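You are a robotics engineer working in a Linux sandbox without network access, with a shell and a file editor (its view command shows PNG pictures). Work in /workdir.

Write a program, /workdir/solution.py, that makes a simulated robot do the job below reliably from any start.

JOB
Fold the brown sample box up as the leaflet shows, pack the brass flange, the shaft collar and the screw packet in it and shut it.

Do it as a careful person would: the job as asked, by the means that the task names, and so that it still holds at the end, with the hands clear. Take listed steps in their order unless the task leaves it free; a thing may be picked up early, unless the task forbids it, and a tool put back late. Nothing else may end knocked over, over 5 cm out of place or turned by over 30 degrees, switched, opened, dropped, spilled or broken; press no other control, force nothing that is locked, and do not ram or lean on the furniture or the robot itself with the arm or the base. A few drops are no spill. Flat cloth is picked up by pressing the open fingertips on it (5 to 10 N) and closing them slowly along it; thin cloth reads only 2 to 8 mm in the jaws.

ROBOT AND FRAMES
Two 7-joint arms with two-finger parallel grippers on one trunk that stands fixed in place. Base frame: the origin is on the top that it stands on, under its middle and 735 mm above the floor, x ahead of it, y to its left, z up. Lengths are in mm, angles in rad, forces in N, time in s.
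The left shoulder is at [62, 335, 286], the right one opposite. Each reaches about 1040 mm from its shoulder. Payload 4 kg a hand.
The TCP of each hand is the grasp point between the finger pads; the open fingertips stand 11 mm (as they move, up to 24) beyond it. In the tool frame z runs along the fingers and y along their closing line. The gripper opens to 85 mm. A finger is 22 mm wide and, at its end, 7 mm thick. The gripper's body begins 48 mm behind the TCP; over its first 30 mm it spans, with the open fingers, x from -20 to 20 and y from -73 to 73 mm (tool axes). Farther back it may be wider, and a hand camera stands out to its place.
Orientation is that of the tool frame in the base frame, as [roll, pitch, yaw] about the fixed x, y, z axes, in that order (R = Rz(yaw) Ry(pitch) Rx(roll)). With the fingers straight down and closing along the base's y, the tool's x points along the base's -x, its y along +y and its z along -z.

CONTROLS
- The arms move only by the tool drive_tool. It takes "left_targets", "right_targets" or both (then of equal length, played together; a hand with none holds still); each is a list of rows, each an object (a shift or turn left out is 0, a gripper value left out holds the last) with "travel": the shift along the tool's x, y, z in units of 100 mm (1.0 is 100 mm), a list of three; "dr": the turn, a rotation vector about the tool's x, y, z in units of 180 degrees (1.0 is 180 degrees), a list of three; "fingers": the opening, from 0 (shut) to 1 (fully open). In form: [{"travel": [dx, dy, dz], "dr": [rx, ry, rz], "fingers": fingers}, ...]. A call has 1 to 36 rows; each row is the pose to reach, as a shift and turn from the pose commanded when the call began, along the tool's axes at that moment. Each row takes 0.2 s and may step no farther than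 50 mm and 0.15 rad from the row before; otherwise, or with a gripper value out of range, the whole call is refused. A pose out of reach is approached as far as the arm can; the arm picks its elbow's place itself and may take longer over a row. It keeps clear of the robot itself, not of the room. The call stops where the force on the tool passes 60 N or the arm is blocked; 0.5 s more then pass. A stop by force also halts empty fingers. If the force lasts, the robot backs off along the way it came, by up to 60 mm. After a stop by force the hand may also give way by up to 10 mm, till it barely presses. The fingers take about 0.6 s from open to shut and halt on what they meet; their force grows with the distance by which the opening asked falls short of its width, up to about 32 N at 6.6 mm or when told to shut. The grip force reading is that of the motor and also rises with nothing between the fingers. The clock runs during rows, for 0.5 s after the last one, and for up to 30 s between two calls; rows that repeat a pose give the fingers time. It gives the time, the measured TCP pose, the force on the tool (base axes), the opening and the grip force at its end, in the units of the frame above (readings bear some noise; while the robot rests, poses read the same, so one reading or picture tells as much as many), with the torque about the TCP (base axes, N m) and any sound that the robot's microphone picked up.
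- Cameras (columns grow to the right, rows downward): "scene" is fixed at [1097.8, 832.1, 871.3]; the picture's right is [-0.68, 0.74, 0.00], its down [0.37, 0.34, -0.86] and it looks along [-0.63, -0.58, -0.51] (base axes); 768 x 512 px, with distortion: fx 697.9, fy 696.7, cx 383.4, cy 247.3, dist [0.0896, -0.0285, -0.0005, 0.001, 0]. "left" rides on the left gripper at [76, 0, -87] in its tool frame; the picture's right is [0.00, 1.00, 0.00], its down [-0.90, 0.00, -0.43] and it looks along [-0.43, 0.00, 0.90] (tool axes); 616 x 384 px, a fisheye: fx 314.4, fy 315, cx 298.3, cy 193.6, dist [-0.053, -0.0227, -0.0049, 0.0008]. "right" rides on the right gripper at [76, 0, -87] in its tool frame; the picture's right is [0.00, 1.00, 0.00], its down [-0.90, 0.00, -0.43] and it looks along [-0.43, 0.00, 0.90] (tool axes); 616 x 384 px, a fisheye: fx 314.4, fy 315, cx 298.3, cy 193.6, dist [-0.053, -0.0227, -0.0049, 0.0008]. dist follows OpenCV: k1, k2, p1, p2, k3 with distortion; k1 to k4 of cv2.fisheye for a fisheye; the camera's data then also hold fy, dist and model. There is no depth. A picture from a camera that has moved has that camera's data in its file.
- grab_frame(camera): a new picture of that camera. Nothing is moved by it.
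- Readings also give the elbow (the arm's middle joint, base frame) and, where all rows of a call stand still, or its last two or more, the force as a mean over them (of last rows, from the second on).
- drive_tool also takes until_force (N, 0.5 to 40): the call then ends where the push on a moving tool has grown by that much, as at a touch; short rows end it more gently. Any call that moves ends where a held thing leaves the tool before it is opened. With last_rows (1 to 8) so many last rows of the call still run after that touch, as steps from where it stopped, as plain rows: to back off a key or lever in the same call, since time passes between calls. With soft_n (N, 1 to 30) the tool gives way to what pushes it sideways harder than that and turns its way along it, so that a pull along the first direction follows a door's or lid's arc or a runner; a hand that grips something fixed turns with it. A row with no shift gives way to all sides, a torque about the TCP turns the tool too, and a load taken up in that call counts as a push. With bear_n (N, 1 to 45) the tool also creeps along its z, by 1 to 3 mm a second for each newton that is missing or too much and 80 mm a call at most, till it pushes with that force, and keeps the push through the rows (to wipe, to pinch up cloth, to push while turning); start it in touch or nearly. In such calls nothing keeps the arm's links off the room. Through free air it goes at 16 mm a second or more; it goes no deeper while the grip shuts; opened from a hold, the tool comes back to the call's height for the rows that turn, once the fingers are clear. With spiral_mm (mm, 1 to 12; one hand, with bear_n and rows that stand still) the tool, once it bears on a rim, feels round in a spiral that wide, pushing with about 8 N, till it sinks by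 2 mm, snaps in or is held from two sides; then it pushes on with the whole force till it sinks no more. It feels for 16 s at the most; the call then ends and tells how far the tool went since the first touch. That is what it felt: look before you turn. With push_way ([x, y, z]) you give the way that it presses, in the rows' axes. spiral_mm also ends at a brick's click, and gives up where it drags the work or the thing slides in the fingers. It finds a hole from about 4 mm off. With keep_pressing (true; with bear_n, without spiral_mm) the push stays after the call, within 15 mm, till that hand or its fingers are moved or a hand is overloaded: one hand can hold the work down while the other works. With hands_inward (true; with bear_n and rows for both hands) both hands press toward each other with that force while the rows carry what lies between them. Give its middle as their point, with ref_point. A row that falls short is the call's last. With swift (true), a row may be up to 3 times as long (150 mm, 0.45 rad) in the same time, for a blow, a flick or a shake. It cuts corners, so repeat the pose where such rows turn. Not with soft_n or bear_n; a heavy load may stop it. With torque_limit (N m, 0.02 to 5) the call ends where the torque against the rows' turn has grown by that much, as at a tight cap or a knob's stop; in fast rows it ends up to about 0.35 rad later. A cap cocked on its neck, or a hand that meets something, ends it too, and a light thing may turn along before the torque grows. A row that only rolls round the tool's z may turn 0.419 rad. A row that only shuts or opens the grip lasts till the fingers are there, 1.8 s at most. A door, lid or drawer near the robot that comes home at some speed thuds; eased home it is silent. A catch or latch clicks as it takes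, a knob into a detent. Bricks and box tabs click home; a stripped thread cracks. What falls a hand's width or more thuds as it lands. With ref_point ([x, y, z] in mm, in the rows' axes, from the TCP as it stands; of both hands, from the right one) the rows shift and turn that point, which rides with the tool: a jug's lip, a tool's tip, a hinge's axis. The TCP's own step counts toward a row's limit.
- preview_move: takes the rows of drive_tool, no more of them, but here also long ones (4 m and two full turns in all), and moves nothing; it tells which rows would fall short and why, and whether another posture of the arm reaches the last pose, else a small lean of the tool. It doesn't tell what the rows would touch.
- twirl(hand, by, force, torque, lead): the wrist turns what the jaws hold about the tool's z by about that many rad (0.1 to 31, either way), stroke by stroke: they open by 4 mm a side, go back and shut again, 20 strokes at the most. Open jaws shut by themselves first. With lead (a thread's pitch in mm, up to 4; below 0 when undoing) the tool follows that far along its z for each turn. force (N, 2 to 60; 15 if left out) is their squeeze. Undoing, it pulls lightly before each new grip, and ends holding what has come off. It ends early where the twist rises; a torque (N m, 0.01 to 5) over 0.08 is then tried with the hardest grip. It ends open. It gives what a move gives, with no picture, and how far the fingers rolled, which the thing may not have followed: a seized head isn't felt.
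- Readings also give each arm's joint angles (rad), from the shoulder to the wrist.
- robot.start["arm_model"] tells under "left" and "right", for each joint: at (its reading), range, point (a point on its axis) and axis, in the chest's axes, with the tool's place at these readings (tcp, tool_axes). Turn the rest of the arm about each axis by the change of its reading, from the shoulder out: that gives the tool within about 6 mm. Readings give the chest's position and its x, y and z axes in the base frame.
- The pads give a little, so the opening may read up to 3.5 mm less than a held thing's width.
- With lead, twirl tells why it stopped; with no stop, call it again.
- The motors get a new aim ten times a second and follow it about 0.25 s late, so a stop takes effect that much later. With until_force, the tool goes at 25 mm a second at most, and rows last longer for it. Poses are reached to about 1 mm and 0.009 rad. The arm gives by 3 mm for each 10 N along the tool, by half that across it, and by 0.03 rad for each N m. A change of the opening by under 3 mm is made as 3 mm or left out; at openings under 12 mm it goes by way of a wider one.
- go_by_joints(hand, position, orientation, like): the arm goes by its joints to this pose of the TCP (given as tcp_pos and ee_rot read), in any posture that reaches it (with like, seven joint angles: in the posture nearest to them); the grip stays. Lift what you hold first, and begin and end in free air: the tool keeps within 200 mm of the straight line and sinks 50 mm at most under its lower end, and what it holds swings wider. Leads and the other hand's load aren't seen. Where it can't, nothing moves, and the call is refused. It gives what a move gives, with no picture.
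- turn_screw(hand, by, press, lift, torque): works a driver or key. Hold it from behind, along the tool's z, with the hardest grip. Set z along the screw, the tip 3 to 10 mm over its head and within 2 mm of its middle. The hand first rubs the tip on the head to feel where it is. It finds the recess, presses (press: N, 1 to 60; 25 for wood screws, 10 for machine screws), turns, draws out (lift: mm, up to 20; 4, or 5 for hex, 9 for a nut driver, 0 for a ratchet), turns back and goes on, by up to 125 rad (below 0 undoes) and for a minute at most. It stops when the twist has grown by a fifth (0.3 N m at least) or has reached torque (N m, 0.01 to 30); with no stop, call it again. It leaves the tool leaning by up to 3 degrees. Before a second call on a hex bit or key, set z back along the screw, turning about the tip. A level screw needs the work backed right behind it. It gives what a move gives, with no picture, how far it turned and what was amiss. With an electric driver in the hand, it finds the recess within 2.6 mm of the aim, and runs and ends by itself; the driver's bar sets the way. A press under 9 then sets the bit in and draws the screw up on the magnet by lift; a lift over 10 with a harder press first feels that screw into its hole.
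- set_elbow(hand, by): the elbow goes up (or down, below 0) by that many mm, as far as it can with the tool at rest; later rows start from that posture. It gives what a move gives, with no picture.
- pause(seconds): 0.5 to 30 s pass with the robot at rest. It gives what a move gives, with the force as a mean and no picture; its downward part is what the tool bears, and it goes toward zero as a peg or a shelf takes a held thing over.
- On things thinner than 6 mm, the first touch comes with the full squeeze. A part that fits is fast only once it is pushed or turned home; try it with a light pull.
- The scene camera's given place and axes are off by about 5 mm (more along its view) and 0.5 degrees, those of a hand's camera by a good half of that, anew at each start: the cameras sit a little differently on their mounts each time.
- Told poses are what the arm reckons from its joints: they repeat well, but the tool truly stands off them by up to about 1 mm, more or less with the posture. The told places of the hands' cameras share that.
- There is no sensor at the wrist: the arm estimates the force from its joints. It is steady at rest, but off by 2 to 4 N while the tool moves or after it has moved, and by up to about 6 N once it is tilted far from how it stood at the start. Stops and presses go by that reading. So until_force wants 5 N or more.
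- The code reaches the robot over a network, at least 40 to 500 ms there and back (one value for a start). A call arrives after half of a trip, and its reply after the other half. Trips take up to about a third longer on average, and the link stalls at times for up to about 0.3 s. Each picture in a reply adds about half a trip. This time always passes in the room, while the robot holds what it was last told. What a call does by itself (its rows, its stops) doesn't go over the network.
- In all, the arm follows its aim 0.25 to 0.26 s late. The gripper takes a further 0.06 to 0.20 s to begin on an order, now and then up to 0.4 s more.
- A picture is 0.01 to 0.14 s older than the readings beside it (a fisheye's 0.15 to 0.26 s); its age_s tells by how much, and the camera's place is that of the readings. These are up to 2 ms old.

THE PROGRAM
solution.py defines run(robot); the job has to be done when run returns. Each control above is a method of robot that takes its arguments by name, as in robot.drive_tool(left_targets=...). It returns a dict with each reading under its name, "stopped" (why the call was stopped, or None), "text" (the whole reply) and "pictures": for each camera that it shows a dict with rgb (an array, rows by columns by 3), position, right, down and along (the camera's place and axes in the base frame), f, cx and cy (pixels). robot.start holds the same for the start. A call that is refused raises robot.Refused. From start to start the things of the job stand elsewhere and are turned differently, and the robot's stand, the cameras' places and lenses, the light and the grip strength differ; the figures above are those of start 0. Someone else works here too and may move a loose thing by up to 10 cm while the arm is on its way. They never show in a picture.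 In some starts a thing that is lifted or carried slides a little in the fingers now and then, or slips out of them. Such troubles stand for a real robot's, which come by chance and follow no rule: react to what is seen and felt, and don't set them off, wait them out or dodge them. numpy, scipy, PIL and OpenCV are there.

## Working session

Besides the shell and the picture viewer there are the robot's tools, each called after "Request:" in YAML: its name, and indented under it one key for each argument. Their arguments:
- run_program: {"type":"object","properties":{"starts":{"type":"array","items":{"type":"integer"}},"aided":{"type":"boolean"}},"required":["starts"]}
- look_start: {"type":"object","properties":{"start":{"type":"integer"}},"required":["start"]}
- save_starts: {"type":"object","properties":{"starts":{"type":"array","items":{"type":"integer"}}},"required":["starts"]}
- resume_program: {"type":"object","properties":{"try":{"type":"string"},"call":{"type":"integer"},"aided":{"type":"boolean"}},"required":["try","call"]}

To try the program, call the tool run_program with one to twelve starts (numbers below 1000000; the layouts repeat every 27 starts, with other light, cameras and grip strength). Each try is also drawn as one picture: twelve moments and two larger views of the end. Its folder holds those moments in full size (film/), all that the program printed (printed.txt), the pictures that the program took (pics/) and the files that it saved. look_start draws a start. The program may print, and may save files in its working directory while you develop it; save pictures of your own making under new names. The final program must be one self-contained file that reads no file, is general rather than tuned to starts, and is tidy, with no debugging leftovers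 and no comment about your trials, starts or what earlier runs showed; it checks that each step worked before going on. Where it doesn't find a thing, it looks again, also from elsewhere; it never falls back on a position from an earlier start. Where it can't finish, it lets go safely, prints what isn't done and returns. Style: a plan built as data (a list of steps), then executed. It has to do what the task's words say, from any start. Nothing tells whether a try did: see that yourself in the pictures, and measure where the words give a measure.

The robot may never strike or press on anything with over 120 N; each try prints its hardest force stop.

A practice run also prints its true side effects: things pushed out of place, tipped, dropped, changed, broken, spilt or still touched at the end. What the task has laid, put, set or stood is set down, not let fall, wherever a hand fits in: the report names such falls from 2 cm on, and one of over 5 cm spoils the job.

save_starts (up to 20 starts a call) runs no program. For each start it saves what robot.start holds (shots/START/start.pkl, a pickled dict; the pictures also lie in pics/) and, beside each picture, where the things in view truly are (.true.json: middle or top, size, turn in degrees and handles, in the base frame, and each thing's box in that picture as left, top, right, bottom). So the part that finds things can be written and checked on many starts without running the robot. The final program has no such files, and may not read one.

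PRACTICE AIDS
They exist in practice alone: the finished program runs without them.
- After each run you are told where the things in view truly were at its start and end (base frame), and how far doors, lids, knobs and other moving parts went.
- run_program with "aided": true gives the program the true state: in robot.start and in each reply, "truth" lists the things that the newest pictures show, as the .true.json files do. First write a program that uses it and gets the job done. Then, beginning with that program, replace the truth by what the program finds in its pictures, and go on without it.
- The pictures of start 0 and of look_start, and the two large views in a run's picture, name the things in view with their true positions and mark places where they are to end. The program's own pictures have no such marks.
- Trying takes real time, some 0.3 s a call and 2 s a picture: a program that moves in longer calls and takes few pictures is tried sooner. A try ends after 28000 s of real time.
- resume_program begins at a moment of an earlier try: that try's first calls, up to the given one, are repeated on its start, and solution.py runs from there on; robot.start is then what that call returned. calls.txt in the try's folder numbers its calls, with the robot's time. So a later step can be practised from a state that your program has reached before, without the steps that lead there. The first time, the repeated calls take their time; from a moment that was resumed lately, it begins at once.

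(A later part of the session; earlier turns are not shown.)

Request:
run_program:
  starts: [105,106,107,120,128,125,127,108,109,110,111,112]
  aided: true

```text
start 105: the program ran to its end; ended at 895 s after 420 calls; force stops 0; side effects: none; picture: runs/091_start105/film.png
truly, at the start (base frame, mm): brown sample box middle [193.0, 45.0, 2.0], turned 78.0 degrees; brass flange middle [331.0, -127.0, 9.0], turned -163.0 degrees; brown sample box inside top [191.0, 46.0, 3.0], turned 78.0 degrees; shaft collar middle [108.0, -179.0, 9.0], turned -173.0 degrees; screw packet middle [186.0, 287.0, 9.0], turned -5.0 degrees; brown sample box inner wall middle [325.0, 17.0, 2.0], turned to 0.0 degrees (shut 90.0, open 0.0); brown sample box left front ear middle [257.0, -70.0, 2.0], turned to -0.0 degrees (shut 90.0, open 0.0); brown sample box wall top middle [300.0, 22.0, 2.0], turned to -0.0 degrees (shut 90.0, open 0.0); brown sample box front wall middle [275.0, 28.0, 2.0], turned to -0.0 degrees (shut 90.0, open 0.0); brown sample box left side middle [172.0, -52.0, 2.0], turned to -0.0 degrees (shut 90.0, open 0.0); brown sample box right front ear middle [298.0, 124.0, 2.0], turned to -0.0 degrees (shut 90.0, open 0.0); brown sample box right side middle [213.0, 142.0, 2.0], turned to -0.0 degrees (shut 90.0, open 0.0)
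truly, at the end (base frame, mm): brown sample box middle [260.0, -161.0, 2.0], turned 3.0 degrees; brown sample box inside top [260.0, -159.0, 3.0], turned 3.0 degrees; brown sample box wall top middle [263.0, -219.0, 46.0], turned to 93.7 degrees (shut 90.0, open 0.0); brown sample box front wall middle [264.0, -222.0, 24.0], turned to 89.4 degrees (shut 90.0, open 0.0); brown sample box inner wall middle [263.0, -215.0, 24.0], turned to 85.4 degrees (shut 90.0, open 0.0); brown sample box lid flap middle [263.0, -211.0, 27.0], turned to 86.2 degrees (shut 90.0, open 0.0)
truly, parts that move: brown sample box inner wall turns from 90 (shut) to 0 (open) degrees: 0 at the start, -4.5 to 109.6 on the way, 85.4 at the end; brown sample box left front ear turns from 90 (shut) to 0 (open) degrees: -0 at the start, -37.7 to 165.6 on the way, 89.6 at the end; brown sample box wall top turns from 90 (shut) to 0 (open) degrees: -0 at the start, -0 to 95.8 on the way, 93.7 at the end; brown sample box front wall turns from 90 (shut) to 0 (open) degrees: -0 at the start, -0 to 90.6 on the way, 89.4 at the end; brown sample box left side turns from 90 (shut) to 0 (open) degrees: -0 at the start, -0 to 148.7 on the way, 89.8 at the end; brown sample box right front ear turns from 90 (shut) to 0 (open) degrees: -0 at the start, -51.6 to 165.3 on the way, 89.6 at the end; brown sample box right side turns from 90 (shut) to 0 (open) degrees: -0 at the start, -0 to 152.4 on the way, 89.9 at the end; brown sample box left back ear turns from 90 (shut) to 0 (open) degrees: 0 at the start, -37.7 to 163.5 on the way, 89.4 at the end
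The box is folded, packed and shut.

start 106: the program ran to its end; ended at 1015 s after 452 calls; force stops 0; side effects: none; picture: runs/091_start106/film.png
truly, at the start (base frame, mm): brown sample box middle [196.0, -46.0, 2.0], turned 87.0 degrees; brass flange middle [157.0, 131.0, 9.0], turned -106.0 degrees; brown sample box inside top [194.0, -46.0, 3.0], turned 87.0 degrees; shaft collar middle [162.0, -300.0, 9.0], turned 31.0 degrees; screw packet middle [180.0, 217.0, 9.0], turned -47.0 degrees; brown sample box right front ear middle [288.0, 48.0, 2.0], turned to -0.0 degrees (shut 90.0, open 0.0); brown sample box left front ear middle [277.0, -150.0, 2.0], turned to -0.0 degrees (shut 90.0, open 0.0); brown sample box inner wall middle [331.0, -54.0, 2.0], turned to -0.0 degrees (shut 90.0, open 0.0); brown sample box wall top middle [306.0, -52.0, 2.0], turned to -0.0 degrees (shut 90.0, open 0.0); brown sample box front wall middle [280.0, -51.0, 2.0], turned to -0.0 degrees (shut 90.0, open 0.0); brown sample box right side middle [202.0, 53.0, 2.0], turned to 0.0 degrees (shut 90.0, open 0.0); brown sample box left side middle [190.0, -145.0, 2.0], turned to -0.0 degrees (shut 90.0, open 0.0)
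truly, at the end (base frame, mm): brown sample box wall top middle [243.0, 221.0, 46.0], turned to 92.8 degrees (shut 90.0, open 0.0); folded blue t-shirt middle [118.0, 764.0, 29.0], turned 91.0 degrees; brown sample box front wall middle [243.0, 225.0, 24.0], turned to 89.4 degrees (shut 90.0, open 0.0); brown sample box lid flap middle [242.0, 213.0, 30.0], turned to 87.1 degrees (shut 90.0, open 0.0)
truly, parts that move: brown sample box right front ear turns from 90 (shut) to 0 (open) degrees: -0 at the start, -51.9 to 165.1 on the way, 89.6 at the end; brown sample box left front ear turns from 90 (shut) to 0 (open) degrees: -0 at the start, -52.4 to 165 on the way, 89.6 at the end; brown sample box inner wall turns from 90 (shut) to 0 (open) degrees: -0 at the start, -0 to 132.1 on the way, 86.3 at the end; brown sample box wall top turns from 90 (shut) to 0 (open) degrees: -0 at the start, -0.5 to 95.8 on the way, 92.8 at the end; brown sample box front wall turns from 90 (shut) to 0 (open) degrees: -0 at the start, -0.2 to 90.7 on the way, 89.4 at the end; brown sample box right side turns from 90 (shut) to 0 (open) degrees: 0 at the start, 0 to 152.5 on the way, 90.9 at the end; brown sample box left side turns from 90 (shut) to 0 (open) degrees: -0 at the start, -0 to 152.6 on the way, 89.8 at the end; brown sample box right back ear turns from 90 (shut) to 0 (open) degrees: 0 at the start, -51.9 to 165.1 on the way, 89.4 at the end
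Trying to pack the shaft collar: the shaft collar is not rightly in the fingers.
The box is folded, packed and shut.

start 107: the program ran to its end; ended at 926 s after 428 calls; force stops 0; side effects: none; picture: runs/091_start107/film.png
truly, at the start (base frame, mm): brown sample box middle [168.0, -1.0, 2.0], turned -108.0 degrees; brass flange middle [12.0, 110.0, 9.0], turned 101.0 degrees; brown sample box inside top [169.0, -1.0, 3.0], turned -108.0 degrees; shaft collar middle [89.0, 166.0, 9.0], turned 82.0 degrees; screw packet middle [134.0, -212.0, 9.0], turned 90.0 degrees; brown sample box lid flap middle [393.0, -75.0, 2.0], turned to 0.0 degrees (shut 90.0, open 0.0); brown sample box right lid wing middle [297.0, -137.0, 2.0], turned to 0.0 degrees (shut 90.0, open 0.0); brown sample box lid middle [323.0, -52.0, 2.0], turned to -0.0 degrees (shut 90.0, open 0.0); leaflet middle [403.0, -424.0, 133.0], turned -94.0 degrees; brown sample box left lid wing middle [353.0, 31.0, 2.0], turned to 0.0 degrees (shut 90.0, open 0.0); brown sample box right back ear middle [216.0, -121.0, 2.0], turned to 0.0 degrees (shut 90.0, open 0.0); brown sample box back wall middle [248.0, -27.0, 2.0], turned to -0.0 degrees (shut 90.0, open 0.0); brown sample box left back ear middle [278.0, 67.0, 2.0], turned to 0.0 degrees (shut 90.0, open 0.0); brown sample box right side middle [137.0, -95.0, 2.0], turned to -0.0 degrees (shut 90.0, open 0.0); brown sample box left side middle [199.0, 93.0, 2.0], turned to -0.0 degrees (shut 90.0, open 0.0)
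truly, at the end (base frame, mm): leaflet middle [403.0, -424.0, 133.0], turned -94.0 degrees; brown sample box wall top middle [266.0, 238.0, 46.0], turned to 92.7 degrees (shut 90.0, open 0.0); brown sample box front wall middle [267.0, 241.0, 24.0], turned to 89.4 degrees (shut 90.0, open 0.0); brown sample box lid flap middle [266.0, 229.0, 30.0], turned to 87.3 degrees (shut 90.0, open 0.0)
truly, parts that move: brown sample box lid flap turns from 90 (shut) to 0 (open) degrees: 0 at the start, -0.1 to 138 on the way, 87.3 at the end; brown sample box right lid wing turns from 90 (shut) to 0 (open) degrees: 0 at the start, 0 to 165.8 on the way, 89.7 at the end; brown sample box lid turns from 90 (shut) to 0 (open) degrees: -0 at the start, -0.4 to 92.1 on the way, 92.1 at the end; brown sample box left lid wing turns from 90 (shut) to 0 (open) degrees: 0 at the start, 0 to 168.7 on the way, 91.1 at the end; brown sample box right back ear turns from 90 (shut) to 0 (open) degrees: 0 at the start, -55 to 164.1 on the way, 89.4 at the end; brown sample box back wall turns from 90 (shut) to 0 (open) degrees: -0 at the start, -1.1 to 90.1 on the way, 87.1 at the end; brown sample box left back ear turns from 90 (shut) to 0 (open) degrees: 0 at the start, -50.1 to 165.1 on the way, 89.4 at the end; brown sample box right side turns from 90 (shut) to 0 (open) degrees: -0 at the start, -0 to 153.4 on the way, 89.7 at the end
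The box is folded, packed and shut.

start 120: the program ran to its end; ended at 1436 s after 609 calls; force stops 0; side effects: none; picture: runs/091_start120/film.png
truly, at the start (base frame, mm): brown sample box middle [57.0, -186.0, 2.0], turned -88.0 degrees; brass flange middle [186.0, -14.0, 9.0], turned 20.0 degrees; brown sample box inside top [58.0, -186.0, 3.0], turned -88.0 degrees; shaft collar middle [81.0, -37.0, 9.0], turned -78.0 degrees; screw packet middle [23.0, -464.0, 9.0], turned -78.0 degrees; leaflet middle [322.0, -548.0, 133.0], turned -77.0 degrees; brown sample box left lid wing middle [219.0, -92.0, 2.0], turned to 0.0 degrees (shut 90.0, open 0.0); brown sample box lid flap middle [294.0, -178.0, 2.0], turned to 0.0 degrees (shut 90.0, open 0.0); brown sample box lid middle [220.0, -180.0, 2.0], turned to -0.0 degrees (shut 90.0, open 0.0); brown sample box left back ear middle [137.0, -84.0, 2.0], turned to 0.0 degrees (shut 90.0, open 0.0); brown sample box back wall middle [141.0, -183.0, 2.0], turned to -0.0 degrees (shut 90.0, open 0.0); brown sample box right lid wing middle [226.0, -269.0, 2.0], turned to 0.0 degrees (shut 90.0, open 0.0); brown sample box left side middle [53.0, -87.0, 2.0], turned to -0.0 degrees (shut 90.0, open 0.0); brown sample box right back ear middle [144.0, -282.0, 2.0], turned to 0.0 degrees (shut 90.0, open 0.0)
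truly, at the end (base frame, mm): leaflet middle [322.0, -548.0, 133.0], turned -77.0 degrees; brown sample box wall top middle [265.0, 221.0, 46.0], turned to 93.1 degrees (shut 90.0, open 0.0); brown sample box front wall middle [265.0, 224.0, 24.0], turned to 89.4 degrees (shut 90.0, open 0.0); brown sample box inner wall middle [265.0, 217.0, 24.0], turned to 86.0 degrees (shut 90.0, open 0.0); brown sample box lid flap middle [264.0, 213.0, 28.0], turned to 86.4 degrees (shut 90.0, open 0.0)
truly, parts that move: brown sample box left lid wing turns from 90 (shut) to 0 (open) degrees: 0 at the start, 0 to 166 on the way, 89.5 at the end; brown sample box lid flap turns from 90 (shut) to 0 (open) degrees: 0 at the start, -0.1 to 138.6 on the way, 86.4 at the end; brown sample box lid turns from 90 (shut) to 0 (open) degrees: -0 at the start, -0.5 to 93.1 on the way, 93.1 at the end; brown sample box left back ear turns from 90 (shut) to 0 (open) degrees: 0 at the start, -60.2 to 165.1 on the way, 86.9 at the end; brown sample box back wall turns from 90 (shut) to 0 (open) degrees: -0 at the start, -1.2 to 90.1 on the way, 87.2 at the end; brown sample box right lid wing turns from 90 (shut) to 0 (open) degrees: 0 at the start, 0 to 166.5 on the way, 90.2 at the end; brown sample box left side turns from 90 (shut) to 0 (open) degrees: -0 at the start, -0 to 154.9 on the way, 89.6 at the end; brown sample box right back ear turns from 90 (shut) to 0 (open) degrees: 0 at the start, -61.1 to 164.2 on the way, 89.4 at the end
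Trying to pack the screw packet: no free way for the right hand.
Trying to pack the screw packet: no free way for the right hand.
Trying to pack the screw packet: no free way for the right hand.
Trying to pack the screw packet: no free way for the right hand.
The box is folded, packed and shut.

start 128: the program ran to its end; ended at 997 s after 488 calls; force stops 0; side effects: none; picture: runs/091_start128/film.png
truly, at the start (base frame, mm): brown sample box middle [234.0, -3.0, 2.0], turned 85.0 degrees; brass flange middle [256.0, -243.0, 9.0], turned 132.0 degrees; brown sample box inside top [232.0, -3.0, 3.0], turned 85.0 degrees; shaft collar middle [142.0, -176.0, 9.0], turned -160.0 degrees; screw packet middle [85.0, 182.0, 9.0], turned 123.0 degrees; brown sample box inner wall middle [369.0, -16.0, 2.0], turned to -0.0 degrees (shut 90.0, open 0.0); brown sample box wall top middle [344.0, -13.0, 2.0], turned to -0.0 degrees (shut 90.0, open 0.0); brown sample box right front ear middle [329.0, 87.0, 2.0], turned to -0.0 degrees (shut 90.0, open 0.0); brown sample box front wall middle [318.0, -11.0, 2.0], turned to -0.0 degrees (shut 90.0, open 0.0); brown sample box left front ear middle [311.0, -110.0, 2.0], turned to -0.0 degrees (shut 90.0, open 0.0); brown sample box right side middle [243.0, 95.0, 2.0], turned to -0.0 degrees (shut 90.0, open 0.0)
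truly, at the end (base frame, mm): brown sample box middle [242.0, -160.0, 2.0], turned 4.0 degrees; brown sample box inside top [242.0, -159.0, 3.0], turned 4.0 degrees; brown sample box wall top middle [246.0, -219.0, 46.0], turned to 93.0 degrees (shut 90.0, open 0.0); brown sample box front wall middle [246.0, -222.0, 24.0], turned to 89.4 degrees (shut 90.0, open 0.0); folded blue t-shirt middle [168.0, 814.0, 29.0], turned 91.0 degrees; brown sample box inner wall middle [246.0, -215.0, 24.0], turned to 86.0 degrees (shut 90.0, open 0.0); brown sample box lid flap middle [245.0, -210.0, 29.0], turned to 86.7 degrees (shut 90.0, open 0.0)
truly, parts that move: brown sample box inner wall turns from 90 (shut) to 0 (open) degrees: -0 at the start, -2.2 to 128.1 on the way, 86 at the end; brown sample box wall top turns from 90 (shut) to 0 (open) degrees: -0 at the start, -0 to 95.8 on the way, 93 at the end; brown sample box right front ear turns from 90 (shut) to 0 (open) degrees: -0 at the start, -52.8 to 166.5 on the way, 89.6 at the end; brown sample box front wall turns from 90 (shut) to 0 (open) degrees: -0 at the start, -0.2 to 90.8 on the way, 89.4 at the end; brown sample box left front ear turns from 90 (shut) to 0 (open) degrees: -0 at the start, -61.7 to 165.7 on the way, 89.6 at the end; brown sample box right side turns from 90 (shut) to 0 (open) degrees: -0 at the start, -0 to 152.7 on the way, 90.2 at the end; brown sample box right back ear turns from 90 (shut) to 0 (open) degrees: 0 at the start, -52.7 to 164.8 on the way, 89.3 at the end; brown sample box back wall turns from 90 (shut) to 0 (open) degrees: -0 at the start, -0.9 to 89.2 on the way, 87.1 at the end
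Trying to fold the right lid wing: the right lid wing stands at 85 degrees only.
The box is folded, packed and shut.

start 125: the program ran to its end; ended at 973 s after 461 calls; force stops 0; side effects: none; picture: runs/091_start125/film.png
truly, at the start (base frame, mm): brown sample box middle [157.0, 59.0, 2.0], turned 108.0 degrees; brass flange middle [77.0, -240.0, 9.0], turned -173.0 degrees; brown sample box inside top [155.0, 58.0, 3.0], turned 108.0 degrees; shaft collar middle [213.0, -161.0, 9.0], turned 129.0 degrees; screw packet middle [199.0, 295.0, 9.0], turned -118.0 degrees; brown sample box inner wall middle [286.0, 100.0, 2.0], turned to 0.0 degrees (shut 90.0, open 0.0); brown sample box wall top middle [261.0, 92.0, 2.0], turned to -0.0 degrees (shut 90.0, open 0.0); brown sample box left front ear middle [269.0, -9.0, 2.0], turned to -0.0 degrees (shut 90.0, open 0.0); brown sample box front wall middle [237.0, 84.0, 2.0], turned to -0.0 degrees (shut 90.0, open 0.0); brown sample box right front ear middle [209.0, 179.0, 2.0], turned to -0.0 degrees (shut 90.0, open 0.0); brown sample box left side middle [187.0, -36.0, 2.0], turned to -0.0 degrees (shut 90.0, open 0.0); brown sample box right side middle [126.0, 153.0, 2.0], turned to -0.0 degrees (shut 90.0, open 0.0); brown sample box left back ear middle [107.0, -61.0, 2.0], turned to 0.0 degrees (shut 90.0, open 0.0)
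truly, at the end (base frame, mm): brown sample box middle [238.0, -161.0, 2.0], turned 2.0 degrees; brown sample box inside top [238.0, -159.0, 3.0], turned 2.0 degrees; brown sample box wall top middle [240.0, -219.0, 46.0], turned to 93.0 degrees (shut 90.0, open 0.0); brown sample box front wall middle [240.0, -222.0, 24.0], turned to 89.4 degrees (shut 90.0, open 0.0); folded blue t-shirt middle [168.0, 814.0, 29.0], turned 91.0 degrees; brown sample box inner wall middle [240.0, -215.0, 24.0], turned to 86.1 degrees (shut 90.0, open 0.0); brown sample box lid flap middle [240.0, -211.0, 27.0], turned to 86.2 degrees (shut 90.0, open 0.0)
truly, parts that move: brown sample box inner wall turns from 90 (shut) to 0 (open) degrees: 0 at the start, -2.5 to 129.2 on the way, 86.1 at the end; brown sample box wall top turns from 90 (shut) to 0 (open) degrees: -0 at the start, -0 to 95.8 on the way, 93 at the end; brown sample box left front ear turns from 90 (shut) to 0 (open) degrees: -0 at the start, -52.6 to 169 on the way, 89.6 at the end; brown sample box front wall turns from 90 (shut) to 0 (open) degrees: -0 at the start, -0 to 90.7 on the way, 89.4 at the end; brown sample box right front ear turns from 90 (shut) to 0 (open) degrees: -0 at the start, -57.4 to 165.1 on the way, 89.6 at the end; brown sample box left side turns from 90 (shut) to 0 (open) degrees: -0 at the start, -0 to 152.6 on the way, 91.4 at the end; brown sample box right side turns from 90 (shut) to 0 (open) degrees: -0 at the start, -0 to 154.1 on the way, 89.8 at the end; brown sample box left back ear turns from 90 (shut) to 0 (open) degrees: 0 at the start, -52.5 to 164.6 on the way, 89.4 at the end
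The box is folded, packed and shut.

start 127: the program ran to its end; ended at 1003 s after 468 calls; force stops 0; side effects: none; picture: runs/091_start127/film.png
truly, at the start (base frame, mm): brown sample box middle [82.0, -190.0, 2.0], turned 95.0 degrees; brass flange middle [155.0, -334.0, 9.0], turned 129.0 degrees; brown sample box inside top [80.0, -190.0, 3.0], turned 95.0 degrees; shaft collar middle [251.0, -346.0, 9.0], turned 70.0 degrees; screw packet middle [238.0, 190.0, 9.0], turned 24.0 degrees
truly, at the end (base frame, mm): brown sample box inside top [240.0, 159.0, 3.0], turned 176.0 degrees; folded blue t-shirt middle [168.0, 714.0, 29.0], turned 91.0 degrees; folded blue t-shirt middle [160.0, 723.0, 9.0], turned 89.0 degrees; brown sample box wall top middle [244.0, 219.0, 46.0], turned to 93.4 degrees (shut 90.0, open 0.0); brown sample box front wall middle [244.0, 222.0, 24.0], turned to 89.4 degrees (shut 90.0, open 0.0); brown sample box inner wall middle [244.0, 215.0, 24.0], turned to 85.7 degrees (shut 90.0, open 0.0); brown sample box lid flap middle [244.0, 211.0, 29.0], turned to 86.8 degrees (shut 90.0, open 0.0)
truly, parts that move: brown sample box right front ear turns from 90 (shut) to 0 (open) degrees: -0 at the start, -43.7 to 165.5 on the way, 89.6 at the end; brown sample box left front ear turns from 90 (shut) to 0 (open) degrees: -0 at the start, -56 to 165.4 on the way, 89.6 at the end; brown sample box inner wall turns from 90 (shut) to 0 (open) degrees: 0 at the start, -7.2 to 109 on the way, 85.7 at the end; brown sample box wall top turns from 90 (shut) to 0 (open) degrees: -0 at the start, -0.4 to 98.3 on the way, 93.4 at the end; brown sample box front wall turns from 90 (shut) to 0 (open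) degrees: -0 at the start, -0.2 to 90.6 on the way, 89.4 at the end; brown sample box right side turns from 90 (shut) to 0 (open) degrees: -0 at the start, -0 to 150.2 on the way, 90 at the end; brown sample box left side turns from 90 (shut) to 0 (open) degrees: -0 at the start, -0 to 153.7 on the way, 90.2 at the end; brown sample box back wall turns from 90 (shut) to 0 (open) degrees: -0 at the start, -1.8 to 90.5 on the way, 87.2 at the end
Trying to pack the screw packet: the left hand was stopped: stopped in row 3 (left hand): the held thing left the tool; the commanded pose is now the measured one.
The box is folded, packed and shut.

start 108: the program ran to its end; ended at 1107 s after 511 calls; force stops 0; side effects: none; picture: runs/091_start108/film.png
truly, at the start (base frame, mm): brown sample box middle [169.0, -12.0, 2.0], turned 122.0 degrees; brass flange middle [93.0, -225.0, 9.0], turned 13.0 degrees; brown sample box inside top [168.0, -13.0, 3.0], turned 122.0 degrees; shaft collar middle [222.0, -222.0, 9.0], turned 97.0 degrees; screw packet middle [59.0, 241.0, 9.0], turned -3.0 degrees; brown sample box inner wall middle [284.0, 59.0, 2.0], turned to -0.0 degrees (shut 90.0, open 0.0); brown sample box wall top middle [263.0, 46.0, 2.0], turned to -0.0 degrees (shut 90.0, open 0.0); brown sample box left front ear middle [295.0, -51.0, 2.0], turned to -0.0 degrees (shut 90.0, open 0.0); brown sample box front wall middle [241.0, 32.0, 2.0], turned to -0.0 degrees (shut 90.0, open 0.0); brown sample box right front ear middle [191.0, 118.0, 2.0], turned to -0.0 degrees (shut 90.0, open 0.0)
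truly, at the end (base frame, mm): brown sample box middle [241.0, 160.0, 2.0], turned 175.0 degrees; brown sample box wall top middle [246.0, 218.0, 46.0], turned to 92.5 degrees (shut 90.0, open 0.0); folded blue t-shirt middle [118.0, 764.0, 29.0], turned 91.0 degrees; brown sample box front wall middle [247.0, 221.0, 24.0], turned to 89.4 degrees (shut 90.0, open 0.0); brown sample box lid flap middle [246.0, 210.0, 30.0], turned to 87.4 degrees (shut 90.0, open 0.0)
truly, parts that move: brown sample box inner wall turns from 90 (shut) to 0 (open) degrees: -0 at the start, -0.5 to 128.5 on the way, 86.6 at the end; brown sample box wall top turns from 90 (shut) to 0 (open) degrees: -0 at the start, -0 to 95.8 on the way, 92.5 at the end; brown sample box left front ear turns from 90 (shut) to 0 (open) degrees: -0 at the start, -64.3 to 165.8 on the way, 89.6 at the end; brown sample box front wall turns from 90 (shut) to 0 (open) degrees: -0 at the start, -0 to 90.7 on the way, 89.4 at the end; brown sample box right front ear turns from 90 (shut) to 0 (open) degrees: -0 at the start, -62.1 to 165.3 on the way, 89.6 at the end; brown sample box right side turns from 90 (shut) to 0 (open) degrees: -0 at the start, -0 to 155.5 on the way, 91 at the end; brown sample box left side turns from 90 (shut) to 0 (open) degrees: -0 at the start, -0 to 156.2 on the way, 90.3 at the end; brown sample box left back ear turns from 90 (shut) to 0 (open) degrees: 0 at the start, -64.3 to 168.9 on the way, 88.3 at the end
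The box is folded, packed and shut.

start 109: the program ran to its end; ended at 1020 s after 467 calls; force stops 0; side effects: none; picture: runs/091_start109/film.png
truly, at the start (base frame, mm): brown sample box middle [155.0, 136.0, 2.0], turned 82.0 degrees; brass flange middle [124.0, -198.0, 9.0], turned 179.0 degrees; brown sample box inside top [153.0, 136.0, 3.0], turned 82.0 degrees; shaft collar middle [256.0, -75.0, 9.0], turned 169.0 degrees; screw packet middle [233.0, 341.0, 9.0], turned -77.0 degrees; brown sample box inner wall middle [289.0, 118.0, 2.0], turned to 0.0 degrees (shut 90.0, open 0.0); brown sample box left front ear middle [228.0, 26.0, 2.0], turned to -0.0 degrees (shut 90.0, open 0.0); brown sample box wall top middle [264.0, 121.0, 2.0], turned to -0.0 degrees (shut 90.0, open 0.0); brown sample box front wall middle [238.0, 125.0, 2.0], turned to -0.0 degrees (shut 90.0, open 0.0); brown sample box left side middle [142.0, 37.0, 2.0], turned to -0.0 degrees (shut 90.0, open 0.0); brown sample box right front ear middle [254.0, 222.0, 2.0], turned to -0.0 degrees (shut 90.0, open 0.0); brown sample box right side middle [168.0, 234.0, 2.0], turned to -0.0 degrees (shut 90.0, open 0.0)
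truly, at the end (base frame, mm): brown sample box wall top middle [241.0, 220.0, 46.0], turned to 92.6 degrees (shut 90.0, open 0.0); brown sample box front wall middle [241.0, 223.0, 24.0], turned to 89.4 degrees (shut 90.0, open 0.0); brown sample box lid flap middle [241.0, 211.0, 28.0], turned to 86.6 degrees (shut 90.0, open 0.0)
truly, parts that move: brown sample box inner wall turns from 90 (shut) to 0 (open) degrees: 0 at the start, -1.3 to 133.9 on the way, 86.4 at the end; brown sample box left front ear turns from 90 (shut) to 0 (open) degrees: -0 at the start, -53.9 to 165.8 on the way, 89.6 at the end; brown sample box wall top turns from 90 (shut) to 0 (open) degrees: -0 at the start, -0 to 95.8 on the way, 92.6 at the end; brown sample box front wall turns from 90 (shut) to 0 (open) degrees: -0 at the start, -0.2 to 90.8 on the way, 89.4 at the end; brown sample box left side turns from 90 (shut) to 0 (open) degrees: -0 at the start, -0 to 153 on the way, 90.1 at the end; brown sample box right front ear turns from 90 (shut) to 0 (open) degrees: -0 at the start, -62.4 to 166.6 on the way, 89.6 at the end; brown sample box right side turns from 90 (shut) to 0 (open) degrees: -0 at the start, -0 to 155.6 on the way, 91.5 at the end; brown sample box left back ear turns from 90 (shut) to 0 (open) degrees: 0 at the start, -53.9 to 164.9 on the way, 87.2 at the end
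The box is folded, packed and shut.

start 110: the program ran to its end; ended at 963 s after 454 calls; force stops 0; side effects: none; picture: runs/091_start110/film.png
truly, at the start (base frame, mm): brown sample box middle [140.0, 100.0, 2.0], turned -108.0 degrees; brass flange middle [140.0, 266.0, 9.0], turned -169.0 degrees; brown sample box inside top [141.0, 99.0, 3.0], turned -108.0 degrees; shaft collar middle [258.0, 243.0, 9.0], turned 76.0 degrees; screw packet middle [27.0, -156.0, 9.0], turned 79.0 degrees; brown sample box lid flap middle [366.0, 26.0, 2.0], turned to 0.0 degrees (shut 90.0, open 0.0); brown sample box lid middle [295.0, 49.0, 2.0], turned to -0.0 degrees (shut 90.0, open 0.0); brown sample box left lid wing middle [325.0, 133.0, 2.0], turned to 0.0 degrees (shut 90.0, open 0.0); brown sample box right lid wing middle [270.0, -36.0, 2.0], turned to 0.0 degrees (shut 90.0, open 0.0); brown sample box back wall middle [220.0, 74.0, 2.0], turned to -0.0 degrees (shut 90.0, open 0.0); brown sample box left back ear middle [250.0, 168.0, 2.0], turned to 0.0 degrees (shut 90.0, open 0.0); brown sample box right back ear middle [189.0, -20.0, 2.0], turned to 0.0 degrees (shut 90.0, open 0.0); brown sample box left side middle [170.0, 194.0, 2.0], turned to -0.0 degrees (shut 90.0, open 0.0); brown sample box right side middle [109.0, 6.0, 2.0], turned to -0.0 degrees (shut 90.0, open 0.0); leaflet middle [364.0, -336.0, 133.0], turned -98.0 degrees; brown sample box front wall middle [60.0, 126.0, 2.0], turned to -0.0 degrees (shut 90.0, open 0.0)
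truly, at the end (base frame, mm): leaflet middle [364.0, -336.0, 133.0], turned -98.0 degrees
truly, parts that move: brown sample box lid flap turns from 90 (shut) to 0 (open) degrees: 0 at the start, 0 to 139.1 on the way, 85.9 at the end; brown sample box lid turns from 90 (shut) to 0 (open) degrees: -0 at the start, -0.4 to 96.1 on the way, 93.6 at the end; brown sample box left lid wing turns from 90 (shut) to 0 (open) degrees: 0 at the start, 0 to 168.8 on the way, 90.8 at the end; brown sample box right lid wing turns from 90 (shut) to 0 (open) degrees: 0 at the start, 0 to 167.1 on the way, 90.7 at the end; brown sample box back wall turns from 90 (shut) to 0 (open) degrees: -0 at the start, -0.3 to 88.1 on the way, 87.2 at the end; brown sample box left back ear turns from 90 (shut) to 0 (open) degrees: 0 at the start, -58 to 165.5 on the way, 89.4 at the end; brown sample box right back ear turns from 90 (shut) to 0 (open) degrees: 0 at the start, -58.5 to 165 on the way, 89.4 at the end; brown sample box left side turns from 90 (shut) to 0 (open) degrees: -0 at the start, -0 to 154.3 on the way, 89.8 at the end
The box is folded, packed and shut.

start 111: the program ran to its end; ended at 970 s after 450 calls; force stops 0; side effects: none; picture: runs/091_start111/film.png
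truly, at the start (base frame, mm): brown sample box middle [227.0, 26.0, 2.0], turned 111.0 degrees; brass flange middle [173.0, -150.0, 9.0], turned -31.0 degrees; brown sample box inside top [225.0, 25.0, 3.0], turned 111.0 degrees; shaft collar middle [159.0, -221.0, 9.0], turned -161.0 degrees; screw packet middle [236.0, 214.0, 9.0], turned -5.0 degrees; brown sample box inner wall middle [354.0, 74.0, 2.0], turned to -0.0 degrees (shut 90.0, open 0.0); brown sample box wall top middle [330.0, 65.0, 2.0], turned to -0.0 degrees (shut 90.0, open 0.0); brown sample box front wall middle [306.0, 56.0, 2.0], turned to -0.0 degrees (shut 90.0, open 0.0); brown sample box right front ear middle [273.0, 149.0, 2.0], turned to -0.0 degrees (shut 90.0, open 0.0); brown sample box left front ear middle [343.0, -36.0, 2.0], turned to -0.0 degrees (shut 90.0, open 0.0); brown sample box left side middle [262.0, -67.0, 2.0], turned to -0.0 degrees (shut 90.0, open 0.0); brown sample box right side middle [192.0, 119.0, 2.0], turned to -0.0 degrees (shut 90.0, open 0.0); brown sample box left back ear middle [184.0, -96.0, 2.0], turned to 0.0 degrees (shut 90.0, open 0.0); brown sample box back wall middle [148.0, -4.0, 2.0], turned to -0.0 degrees (shut 90.0, open 0.0); brown sample box right back ear middle [114.0, 89.0, 2.0], turned to 0.0 degrees (shut 90.0, open 0.0); brown sample box left lid wing middle [103.0, -115.0, 2.0], turned to 0.0 degrees (shut 90.0, open 0.0)
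truly, at the end (base frame, mm): brown sample box wall top middle [242.0, 219.0, 46.0], turned to 94.0 degrees (shut 90.0, open 0.0); brown sample box front wall middle [242.0, 222.0, 24.0], turned to 89.4 degrees (shut 90.0, open 0.0); brown sample box lid flap middle [242.0, 211.0, 31.0], turned to 87.7 degrees (shut 90.0, open 0.0)
truly, parts that move: brown sample box inner wall turns from 90 (shut) to 0 (open) degrees: -0 at the start, -3 to 108.8 on the way, 85 at the end; brown sample box wall top turns from 90 (shut) to 0 (open) degrees: -0 at the start, -0 to 97.7 on the way, 94 at the end; brown sample box front wall turns from 90 (shut) to 0 (open) degrees: -0 at the start, -0 to 90.6 on the way, 89.4 at the end; brown sample box right front ear turns from 90 (shut) to 0 (open) degrees: -0 at the start, -39.6 to 164.8 on the way, 89.6 at the end; brown sample box left front ear turns from 90 (shut) to 0 (open) degrees: -0 at the start, -55.7 to 166 on the way, 89.6 at the end; brown sample box left side turns from 90 (shut) to 0 (open) degrees: -0 at the start, -0 to 153.6 on the way, 90 at the end; brown sample box right side turns from 90 (shut) to 0 (open) degrees: -0 at the start, -0 to 149.2 on the way, 89.8 at the end; brown sample box left back ear turns from 90 (shut) to 0 (open) degrees: 0 at the start, -55.7 to 164.4 on the way, 87.1 at the end
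The box is folded, packed and shut.

start 112: the program ran to its end; ended at 1075 s after 475 calls; force stops 0; side effects: none; picture: runs/091_start112/film.png
truly, at the start (base frame, mm): brown sample box middle [178.0, 102.0, 2.0], turned 110.0 degrees; brass flange middle [58.0, -161.0, 9.0], turned -27.0 degrees; brown sample box inside top [177.0, 102.0, 3.0], turned 110.0 degrees; shaft collar middle [216.0, -102.0, 9.0], turned 99.0 degrees; screw packet middle [224.0, 360.0, 9.0], turned 56.0 degrees; brown sample box left front ear middle [294.0, 40.0, 2.0], turned to -0.0 degrees (shut 90.0, open 0.0); brown sample box left side middle [213.0, 9.0, 2.0], turned to -0.0 degrees (shut 90.0, open 0.0); brown sample box inner wall middle [306.0, 150.0, 2.0], turned to 0.0 degrees (shut 90.0, open 0.0); brown sample box wall top middle [282.0, 141.0, 2.0], turned to -0.0 degrees (shut 90.0, open 0.0); brown sample box front wall middle [257.0, 132.0, 2.0], turned to -0.0 degrees (shut 90.0, open 0.0); brown sample box left back ear middle [134.0, -19.0, 2.0], turned to 0.0 degrees (shut 90.0, open 0.0); brown sample box right front ear middle [225.0, 225.0, 2.0], turned to -0.0 degrees (shut 90.0, open 0.0); brown sample box back wall middle [99.0, 73.0, 2.0], turned to -0.0 degrees (shut 90.0, open 0.0)
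truly, at the end (base frame, mm): brown sample box middle [240.0, -162.0, 2.0], turned 3.0 degrees; brown sample box inside top [240.0, -160.0, 3.0], turned 3.0 degrees; brown sample box wall top middle [242.0, -221.0, 46.0], turned to 93.2 degrees (shut 90.0, open 0.0); brown sample box front wall middle [243.0, -224.0, 24.0], turned to 89.4 degrees (shut 90.0, open 0.0); brown sample box inner wall middle [242.0, -217.0, 24.0], turned to 85.9 degrees (shut 90.0, open 0.0); brown sample box lid flap middle [242.0, -212.0, 29.0], turned to 86.8 degrees (shut 90.0, open 0.0)
truly, parts that move: brown sample box left front ear turns from 90 (shut) to 0 (open) degrees: -0 at the start, -58.4 to 165.3 on the way, 89.6 at the end; brown sample box left side turns from 90 (shut) to 0 (open) degrees: -0 at the start, -0 to 154.4 on the way, 91.5 at the end; brown sample box inner wall turns from 90 (shut) to 0 (open) degrees: 0 at the start, -5.9 to 109.9 on the way, 85.9 at the end; brown sample box wall top turns from 90 (shut) to 0 (open) degrees: -0 at the start, -0 to 98.5 on the way, 93.2 at the end; brown sample box front wall turns from 90 (shut) to 0 (open) degrees: -0 at the start, -0.1 to 90.6 on the way, 89.4 at the end; brown sample box left back ear turns from 90 (shut) to 0 (open) degrees: 0 at the start, -58.3 to 164.4 on the way, 89.4 at the end; brown sample box right front ear turns from 90 (shut) to 0 (open) degrees: -0 at the start, -53.1 to 167 on the way, 89.6 at the end; brown sample box back wall turns from 90 (shut) to 0 (open) degrees: -0 at the start, -1.2 to 88 on the way, 87.2 at the end
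Trying to fold the right side: the screw packet has been moved.
Trying to pack the brass flange: the brass flange is not rightly in the fingers.
The box is folded, packed and shut.
```

```bash
cd /workdir; for s in 106 120 127 112; do echo "== $s"; awk '/^pack the brass/,/^fold the right lid wing/' runs/091_start$s/log.txt | grep -v "mine sync" | cut -c1-170; done
```

```text
== 106
pack the brass flange [call 244 t=585 real=966]
  transfer 244 flange left lean 20 w 28 [110.5 140.  285. ] -> [256.  -45.8 168.9]
  find 247 v60 flange [110.5 140.    0. ] err [ 0.5 -1. ] 
  grip 250 left 30.0 33.5 [109.2 146.6  13.7] [0.6, -2.4, 0.1]
  there 257 v62 [(35, 0), (158, 1)] [-0.  -1.3 -0.1] [array([210.1, 102.5,  28.2])]
  there 260 v64 [(92, 11), (136, 1)] [-0.  -1.3 -0.1] [array([262.8, -47.1,  64.4])]
  find 266 v65 flange [256.8 -45.1   0. ] err [-0.2  0.9] 
  loc 268 v67 [218.8 -19.8 169.1] err [-0.2  0.2  0.1] moved 1.5  240/3/0.31
pack the shaft collar [call 268 t=621 real=1003]
  transfer 268 collar right lean 20 w 40 [ 228.  -360.5  345. ] -> [174.4 -28.6 349.1]
  find 270 v68 collar [ 230.  -360.5    0. ] err [-1.   1.5] 
  grip 273 right 0.0 25.4 [ 222.2 -358.7    7.8] [-0.7, -0.7, -1.4]
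  TROUBLE 273 the shaft collar is not rightly in the fingers
  loc 282 v70 [219.4 -20.  169.1] err [0.4 0.  0.1] moved 0.6  325/1/0.30
  find 284 v71 collar [ 156.  -334.5    0. ] err [-1.   0.5] 
pack the shaft collar [call 284 t=657 real=1039]
  transfer 284 collar left lean 30 w 40 [ 156.  -334.5   30. ] -> [174.9 -28.7 349.1]
  find 286 v72 collar [ 156.  -336.5    0. ] err [-1.  -1.5] 
  grip 289 left 39.3 31.9 [ 150.3 -340.    11.2] [1.7, -0.2, -0.8]
  there 295 v74 [(61, 1), (156, 3)] [0.4 0.  0.1] [array([ 151.8, -130.9,   25.2])]
  there 298 v76 [(105, 2), (147, 11)] [0.4 0.  0.1] [array([167.8, -27.3,  64. ])]
  find 304 v77 collar [173.8 -29.3   0. ] err [-3.2 -0.3] 
  loc 306 v79 [218.5 -19.3 169. ] err [-0.5  0.7  0. ] moved 1.1  233/5/0.29
pack the screw packet [call 306 t=686 real=1072]
  transfer 306 packet right lean 0 w 55 [179.5 215.5 225. ] -> [223.1   4.3 259. ]
  find 310 v80 packet [179. 216.  45.] err [-1. -1.] 2.0
  grip 313 right 54.3 33.0 [178.9 216.1   6.1] [-1.7, -1.9, -1.8]
  there 319 v82 [(0, 0), (58, 0)] [-0.5  0.7  0. ] [array([201.3, 110. ,  16.5])]
  there 322 v84 [(0, 0), (66, 1)] [-0.5  0.7  0. ] [array([223.1,   4.3,  53.5])]
  find 328 v85 packet [222.1   0.3  78.7] err [-0.9 -5.7] 0.6900711059570312
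  loc 330 v87 [218.7 -21.6 169. ] err [-0.3 -1.6  0. ] moved 2.3  105/5/0.52
fold the right lid wing [call 330 t=723 real=1113]
== 120
pack the brass flange [call 262 t=585 real=1002]
  transfer 262 flange left lean 0 w 28 [314. 184.  45.] -> [294.4 -88.4 161.5]
  find 264 v63 flange [314. 186.   0.] err [-1. -1.] 
  grip 267 left 29.5 36.9 [314.6 186.    8.5] [1.3, 0.2, 0.5]
  there 274 v65 [(47, 0), (126, 0)] [-0.1  0.7 -0.5] [array([303.3,  31.7,  22.3])]
  there 277 v67 [(143, 1), (116, 0)] [-0.1  0.7 -0.5] [array([294.4, -88.4,  59.9])]
  find 283 v68 flange [300.4 -84.4   0. ] err [5.4 3.6] 
  loc 285 v70 [261.2 -58.8 161.5] err [ 0.2  1.2 -0.5] moved 0.6  287/2/0.27
pack the shaft collar [call 285 t=615 real=1050]
  transfer 285 collar left lean 0 w 40 [412.4 139.7 210. ] -> [216.  -61.6 341.5]
  find 287 v71 collar [412.4 141.7   0. ] err [0.4 0.7] 
  grip 290 left 40.0 37.1 [412.7 141.8   5.7] [0.9, 0.3, 1.7]
  there 296 v73 [(40, 0), (139, 0)] [ 0.2  1.2 -0.5] [array([315. ,  39.3,  19.1])]
  there 299 v75 [(91, 2), (152, 0)] [ 0.2  1.2 -0.5] [array([216. , -61.6,  55.6])]
  find 305 v76 collar [216.  -59.6   0. ] err [-1.   2.4] 
  loc 307 v78 [260.8 -58.5 161.5] err [-0.2  1.5 -0.5] moved 0.5  287/0/0.30
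pack the screw packet [call 307 t=639 real=1080]
  transfer 307 packet right lean 30 w 36 [  25.2 -467.   192.5] -> [ 130. -600.  150.]
  find 311 v79 packet [  20.4 -461.6   12.5] err [-2.6  2.4] 0.52880859375
  grip 314 right 36.0 36.5 [  18.9 -456.2   11.5] [-4.0, -2.2, -0.2]
  find 321 v80 packet [ 128.2 -600.1  151.4] err [-0.8  2.9] -0.6104583740234375
  transfer 321 packet right lean 0 w 55 [ 128.2 -600.1  331.4] -> [268.5 -35.7 251.5]
  find 324 v81 packet [ 130.5 -602.5  151.4] err [1.5 0.5] -0.6104583740234375
  grip 327 right 54.0 36.9 [ 130.6 -602.4    5.4] [-1.7, -0.9, 0.2]
   JOINTS 330 left [0.52, 0.28, 1.46, 1.72, -0.29, 1.4, -0.23]
  TROUBLE 330 no free way for the right hand
   STOP 331 drive_tool stopped in row 4 (right hand): the force on the tool changed by as much as was asked; the 
   JOINTS 334 left [0.52, 0.28, 1.46, 1.73, -0.29, 1.39, -0.23]
   JOINTS 335 left [1.87, 0.85, 1.4, 1.77, -0.87, 1.32, -1.31]
  loc 341 v83 [259.8 -58.5 161.5] err [-1.2  1.5 -0.5] moved 1.1  354/0/0.29
  find 344 v84 packet [ 130.4 -601.8  150.9] err [0.4 0.2] -0.05460357666015625
pack the screw packet [call 344 t=761 real=1245]
  transfer 344 packet right lean 0 w 55 [ 130.4 -601.8  150.9] -> [ 130. -600.  150.]
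  find 347 v85 packet [ 131.8 -601.   150.9] err [1.8 1. ] -0.05460357666015625
  grip 350 right 54.0 36.7 [ 132.4 -600.7    5.8] [-0.5, 0.0, -0.8]
  find 357 v86 packet [ 130.8 -598.2  150.3] err [1.8 0.8] 0.2551155090332031
  transfer 357 packet right lean 0 w 55 [ 130.8 -598.2  330.3] -> [267.4 -35.8 251.5]
  find 359 v87 packet [ 131.  -598.   150.3] err [2. 1.] 0.2551155090332031
  grip 362 right 54.0 36.4 [ 131.  -597.9    6.2] [-1.0, 0.3, -1.6]
  TROUBLE 365 no free way for the right hand
  loc 374 v89 [259.9 -58.4 161.4] err [-1.1  1.6 -0.6] moved 0.3  352/2/0.28
  find 376 v90 packet [ 128.  -595.9  150.9] err [-1.   1.1] -0.05460357666015625
pack the screw packet [call 376 t=872 real=1402]
  transfer 376 packet right lean 0 w 55 [ 128.  -595.9  150.9] -> [ 130. -600.  150.]
  find 380 v91 packet [ 131.  -596.4  150.9] err [2.  0.6] -0.05460357666015625
  grip 383 right 54.0 36.3 [ 131.4 -595.9    6.4] [-2.2, -0.2, -1.3]
  find 390 v92 packet [ 130.7 -597.9  149.9] err [1.7 1.1] -0.06858062744140625
  transfer 390 packet right lean 0 w 55 [ 130.7 -597.9  329.9] -> [267.6 -35.7 251.4]
  find 392 v93 packet [ 131.3 -598.5  150.3] err [2.3 0.5] 0.2551155090332031
  grip 395 right 54.0 36.7 [ 130.8 -597.8    6.2] [-1.1, 0.2, -0.7]
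  TROUBLE 398 no free way for the right hand
  loc 407 v95 [259.8 -58.5 161.4] err [-1.2  1.5 -0.6] moved 0.2  355/1/0.28
  find 409 v96 packet [ 128.4 -596.5  149.7] err [-1.6  0.5] -0.2564353942871094
pack the screw packet [call 409 t=982 real=1522]
  transfer 409 packet right lean 0 w 55 [ 128.4 -596.5  149.7] -> [ 130. -600.  150.]
  find 414 v97 packet [ 132.2 -596.7  150.3] err [2.2 0.3] 0.2551155090332031
  grip 420 right 54.0 36.7 [ 132.7 -597.1    6.9] [-0.4, -0.5, 2.1]
  find 427 v98 packet [ 131.2 -598.4  150.3] err [2.2 0.6] 0.2551155090332031
  transfer 427 packet right lean 0 w 55 [ 131.2 -598.4  330.3] -> [267.4 -35.8 251.4]
  find 432 v99 packet [ 131.  -598.4  149.9] err [2.  0.6] -0.06858062744140625
  grip 438 right 54.0 36.2 [ 131.1 -598.3    5.4] [-1.5, 1.3, 0.1]
  TROUBLE 441 no free way for the right hand
  loc 450 v101 [259.8 -58.2 161.4] err [-1.2  1.8 -0.6] moved 0.3  355/1/0.28
  find 452 v102 packet [ 129.1 -596.5  149. ] err [-1.9  1.5] 0.0362396240234375
pack the screw packet [call 452 t=1100 real=1640]
  transfer 452 packet right lean 0 w 55 [ 129.1 -596.5  149. ] -> [ 130. -600.  240.]
  find 457 v103 packet [ 132.7 -596.8  149. ] err [1.7 1.2] 0.0362396240234375
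  grip 463 right 54.0 36.2 [ 131.8 -596.3    5.6] [-3.0, 0.6, -0.3]
  find 470 v104 packet [ 128.7 -596.9   59.5] err [-1.3  2.1] -0.465545654296875
  transfer 470 packet right lean 0 w 55 [ 128.7 -596.9   59.5] -> [267.4 -35.5 251.4]
  find 472 v105 packet [ 129.3 -597.2   59. ] err [-0.7  1.8] -0.9637603759765625
  grip 475 right 54.4 36.5 [ 128.6 -596.8    6. ] [-1.5, 0.0, -2.0]
  there 481 v107 [(81, 0), (0, 0)] [-1.2  1.8 -0.6] [array([ 128.7, -596.7,   16.1])]
   JOINTS 482 right [-0.36, 0.34, -1.33, 1.66, 0.33, 1.4, 1.32]
  there 485 v109 [(47, 0), (46, 0)] [-1.2  1.8 -0.6] [array([267.4, -35.5,  53.2])]
  find 491 v110 packet [267.5 -40.2  71.6] err [-0.5 -4.2] 0.5650482177734375
  loc 493 v112 [260.7 -59.4 161.8] err [-0.3  0.6 -0.2] moved 1.7  145/2/0.36
fold the right lid wing [call 493 t=1186 real=1735]
== 127
pack the brass flange [call 241 t=581 real=989]
  transfer 241 flange right lean 0 w 28 [ 310.  -422.1    0. ] -> [295.3 -70.4 159.8]
  find 246 v59 flange [ 312.  -426.1    0. ] err [ 3.  -1.1] 
  grip 252 right 29.5 39.2 [ 311.8 -426.3    8.9] [0.6, -0.8, -0.7]
  there 259 v61 [(120, 4), (76, 0)] [ 1.7 -0.3 -0.2] [array([ 299.4, -167.9,   25.4])]
  there 262 v63 [(134, 2), (98, 4)] [ 1.7 -0.3 -0.2] [array([295.3, -70.4,  62.6])]
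  find 268 v64 flange [295.3 -72.4   0. ] err [-1.7 -1.4] 
  loc 270 v66 [262.8 -39.7 159.4] err [ 1.8  0.3 -0.6] moved 1.1  237/8/0.31
pack the shaft collar [call 270 t=621 real=1031]
  transfer 270 collar right lean 20 w 40 [ 250. -342.    0.] -> [217.5 -40.8 339.4]
  find 273 v67 collar [ 252. -348.    0.] err [ 1. -2.] 
  grip 276 right 39.2 39.1 [ 245.3 -348.2    9.2] [-1.0, -3.3, -0.5]
   STOP 279 drive_tool stopped in row 4 (right hand): the force on the tool changed by as much as was asked; the 
  there 282 v69 [(137, 3), (88, 16)] [ 1.8  0.3 -0.6] [array([ 216.9, -119.6,   25.1])]
  there 285 v71 [(118, 5), (107, 3)] [ 1.8  0.3 -0.6] [array([210.5, -38.2,  61.9])]
  find 291 v72 collar [214.5 -40.2   0. ] err [-1.5 -0.2] 
  loc 293 v74 [263.  -40.2 159.4] err [ 2.  -0.2 -0.6] moved 0.5  214/18/0.31
pack the screw packet [call 293 t=650 real=1068]
  transfer 293 packet left lean 10 w 55 [236.8 198.5 293.5] -> [271.5 -17.7 249.4]
  find 295 v75 packet [238.8 190.2 114.4] err [0.8 0.2] 0.4439544677734375
  grip 298 left 54.0 38.5 [237.1 193.5   6.9] [-0.8, 0.5, 0.8]
  there 305 v77 [(34, 0), (150, 4)] [ 2.  -0.2 -0.6] [array([259.2,  79.6,  16.6])]
   STOP 306 drive_tool stopped in row 3 (left hand): the held thing left the tool; the commanded pose is now the 
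  TROUBLE 306 the left hand was stopped: stopped in row 3 (left hand): the held thing left the tool; the
  loc 316 v79 [262.4 -40.1 159.5] err [ 1.4 -0.1 -0.5] moved 0.6  333/1/0.27
  find 318 v80 packet [258.5  77.3  85.6] err [0.5 0.3] -0.398712158203125
pack the screw packet [call 318 t=690 real=1107]
  transfer 318 packet left lean 0 w 55 [258.5  77.3 265.6] -> [270.8 -17.6 249.5]
  find 320 v81 packet [259.2  76.8  85.6] err [ 1.2 -0.2] -0.398712158203125
  grip 323 left 54.0 38.0 [258.9  76.    6.4] [-1.8, 0.1, 0.6]
  there 330 v83 [(40, 0), (207, 0)] [ 1.4 -0.1 -0.5] [array([258.9,  76.2,  16.7])]
  there 333 v85 [(63, 0), (191, 0)] [ 1.4 -0.1 -0.5] [array([270.8, -17.6,  53.4])]
  find 339 v86 packet [272.4 -15.7  68.2] err [1.4 1.3] -0.8014068603515625
  loc 341 v88 [262.8 -40.5 159.6] err [ 1.8 -0.5 -0.4] moved 0.6  330/4/0.32
fold the right lid wing [call 341 t=716 real=1138]
== 112
pack the brass flange [call 263 t=636 real=1041]
  transfer 263 flange right lean 20 w 28 [  64. -160.   75.] -> [217.7  64.3  19.8]
  find 266 v62 flange [  60. -158.    0.] err [2. 3.] 
  grip 269 right 0.0 19.1 [  58.2 -164.9   12.1] [-0.6, -0.9, 0.3]
  TROUBLE 269 the brass flange is not rightly in the fingers
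  loc 279 v64 [261.5  61.8  19.8] err [-0.5 -0.2 -0.2] moved 0.7  339/11/0.32
  find 281 v65 flange [  48. -218.    0.] err [5. 5.] 
pack the brass flange [call 281 t=677 real=1087]
  transfer 281 flange right lean 30 w 28 [  48. -218.   90.] -> [217.1  64.   19.8]
  find 283 v66 flange [  44. -218.    0.] err [1. 5.] 
  grip 286 right 30.1 26.8 [  44.3 -224.2   14.7] [0.8, -0.6, 0.3]
  there 293 v68 [(164, 0), (25, 0)] [-0.5 -0.2 -0.2] [array([136.5, -32.5,  28.4])]
  there 296 v70 [(165, 0), (106, 3)] [-0.5 -0.2 -0.2] [array([210.9,  61.7,  65.7])]
  find 302 v71 flange [212.9  61.7   0. ] err [-0.1 -0.3] 
  loc 304 v73 [262.6  60.9  19.8] err [ 0.6 -1.1 -0.2] moved 1.5  275/0/0.26
pack the shaft collar [call 304 t=705 real=1119]
  transfer 304 collar right lean 0 w 40 [ 290. -200.   75.] -> [296.4  91.1 199.8]
  find 307 v74 collar [ 290. -200.    0.] err [1. 1.] 
  grip 310 right 39.7 26.2 [ 290.  -199.8    6.1] [1.0, -0.6, 1.3]
  there 316 v76 [(167, 0), (86, 1)] [ 0.6 -1.1 -0.2] [array([293.4, -45.9,  19.1])]
  there 319 v78 [(167, 0), (142, 0)] [ 0.6 -1.1 -0.2] [array([296.4,  91.1,  55.7])]
  find 325 v79 collar [296.4  91.1   0. ] err [-1.6  0.1] 
  loc 327 v81 [262.7  60.8  19.8] err [ 0.7 -1.2 -0.2] moved 0.2  313/0/0.20
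pack the screw packet [call 327 t=740 real=1152]
  transfer 327 packet left lean 0 w 55 [291.3 461.6 119.7] -> [270.9  38.2 109.8]
  find 329 v82 packet [291.  462.3 120.3] err [1.  4.3] 0.2564411163330078
  grip 332 left 53.9 26.7 [291.  461.9   5.6] [0.0, 0.5, 0.2]
   STOP 336 drive_tool stopped in row 4 (left hand): the force on the tool changed by as much as was asked; the c
  there 339 v84 [(59, 9), (90, 1)] [ 0.7 -1.2 -0.2] [array([277.8, 167.9,  19.1])]
  there 342 v86 [(65, 0), (92, 0)] [ 0.7 -1.2 -0.2] [array([270.9,  38.2,  55.9])]
  find 348 v87 packet [271.   42.  110.2] err [-0.  6.] 0.22485923767089844
  loc 350 v89 [262.8  63.2  19.7] err [ 0.8  1.2 -0.3] moved 2.4  207/5/0.39
fold the right lid wing [call 350 t=774 real=1208]
```

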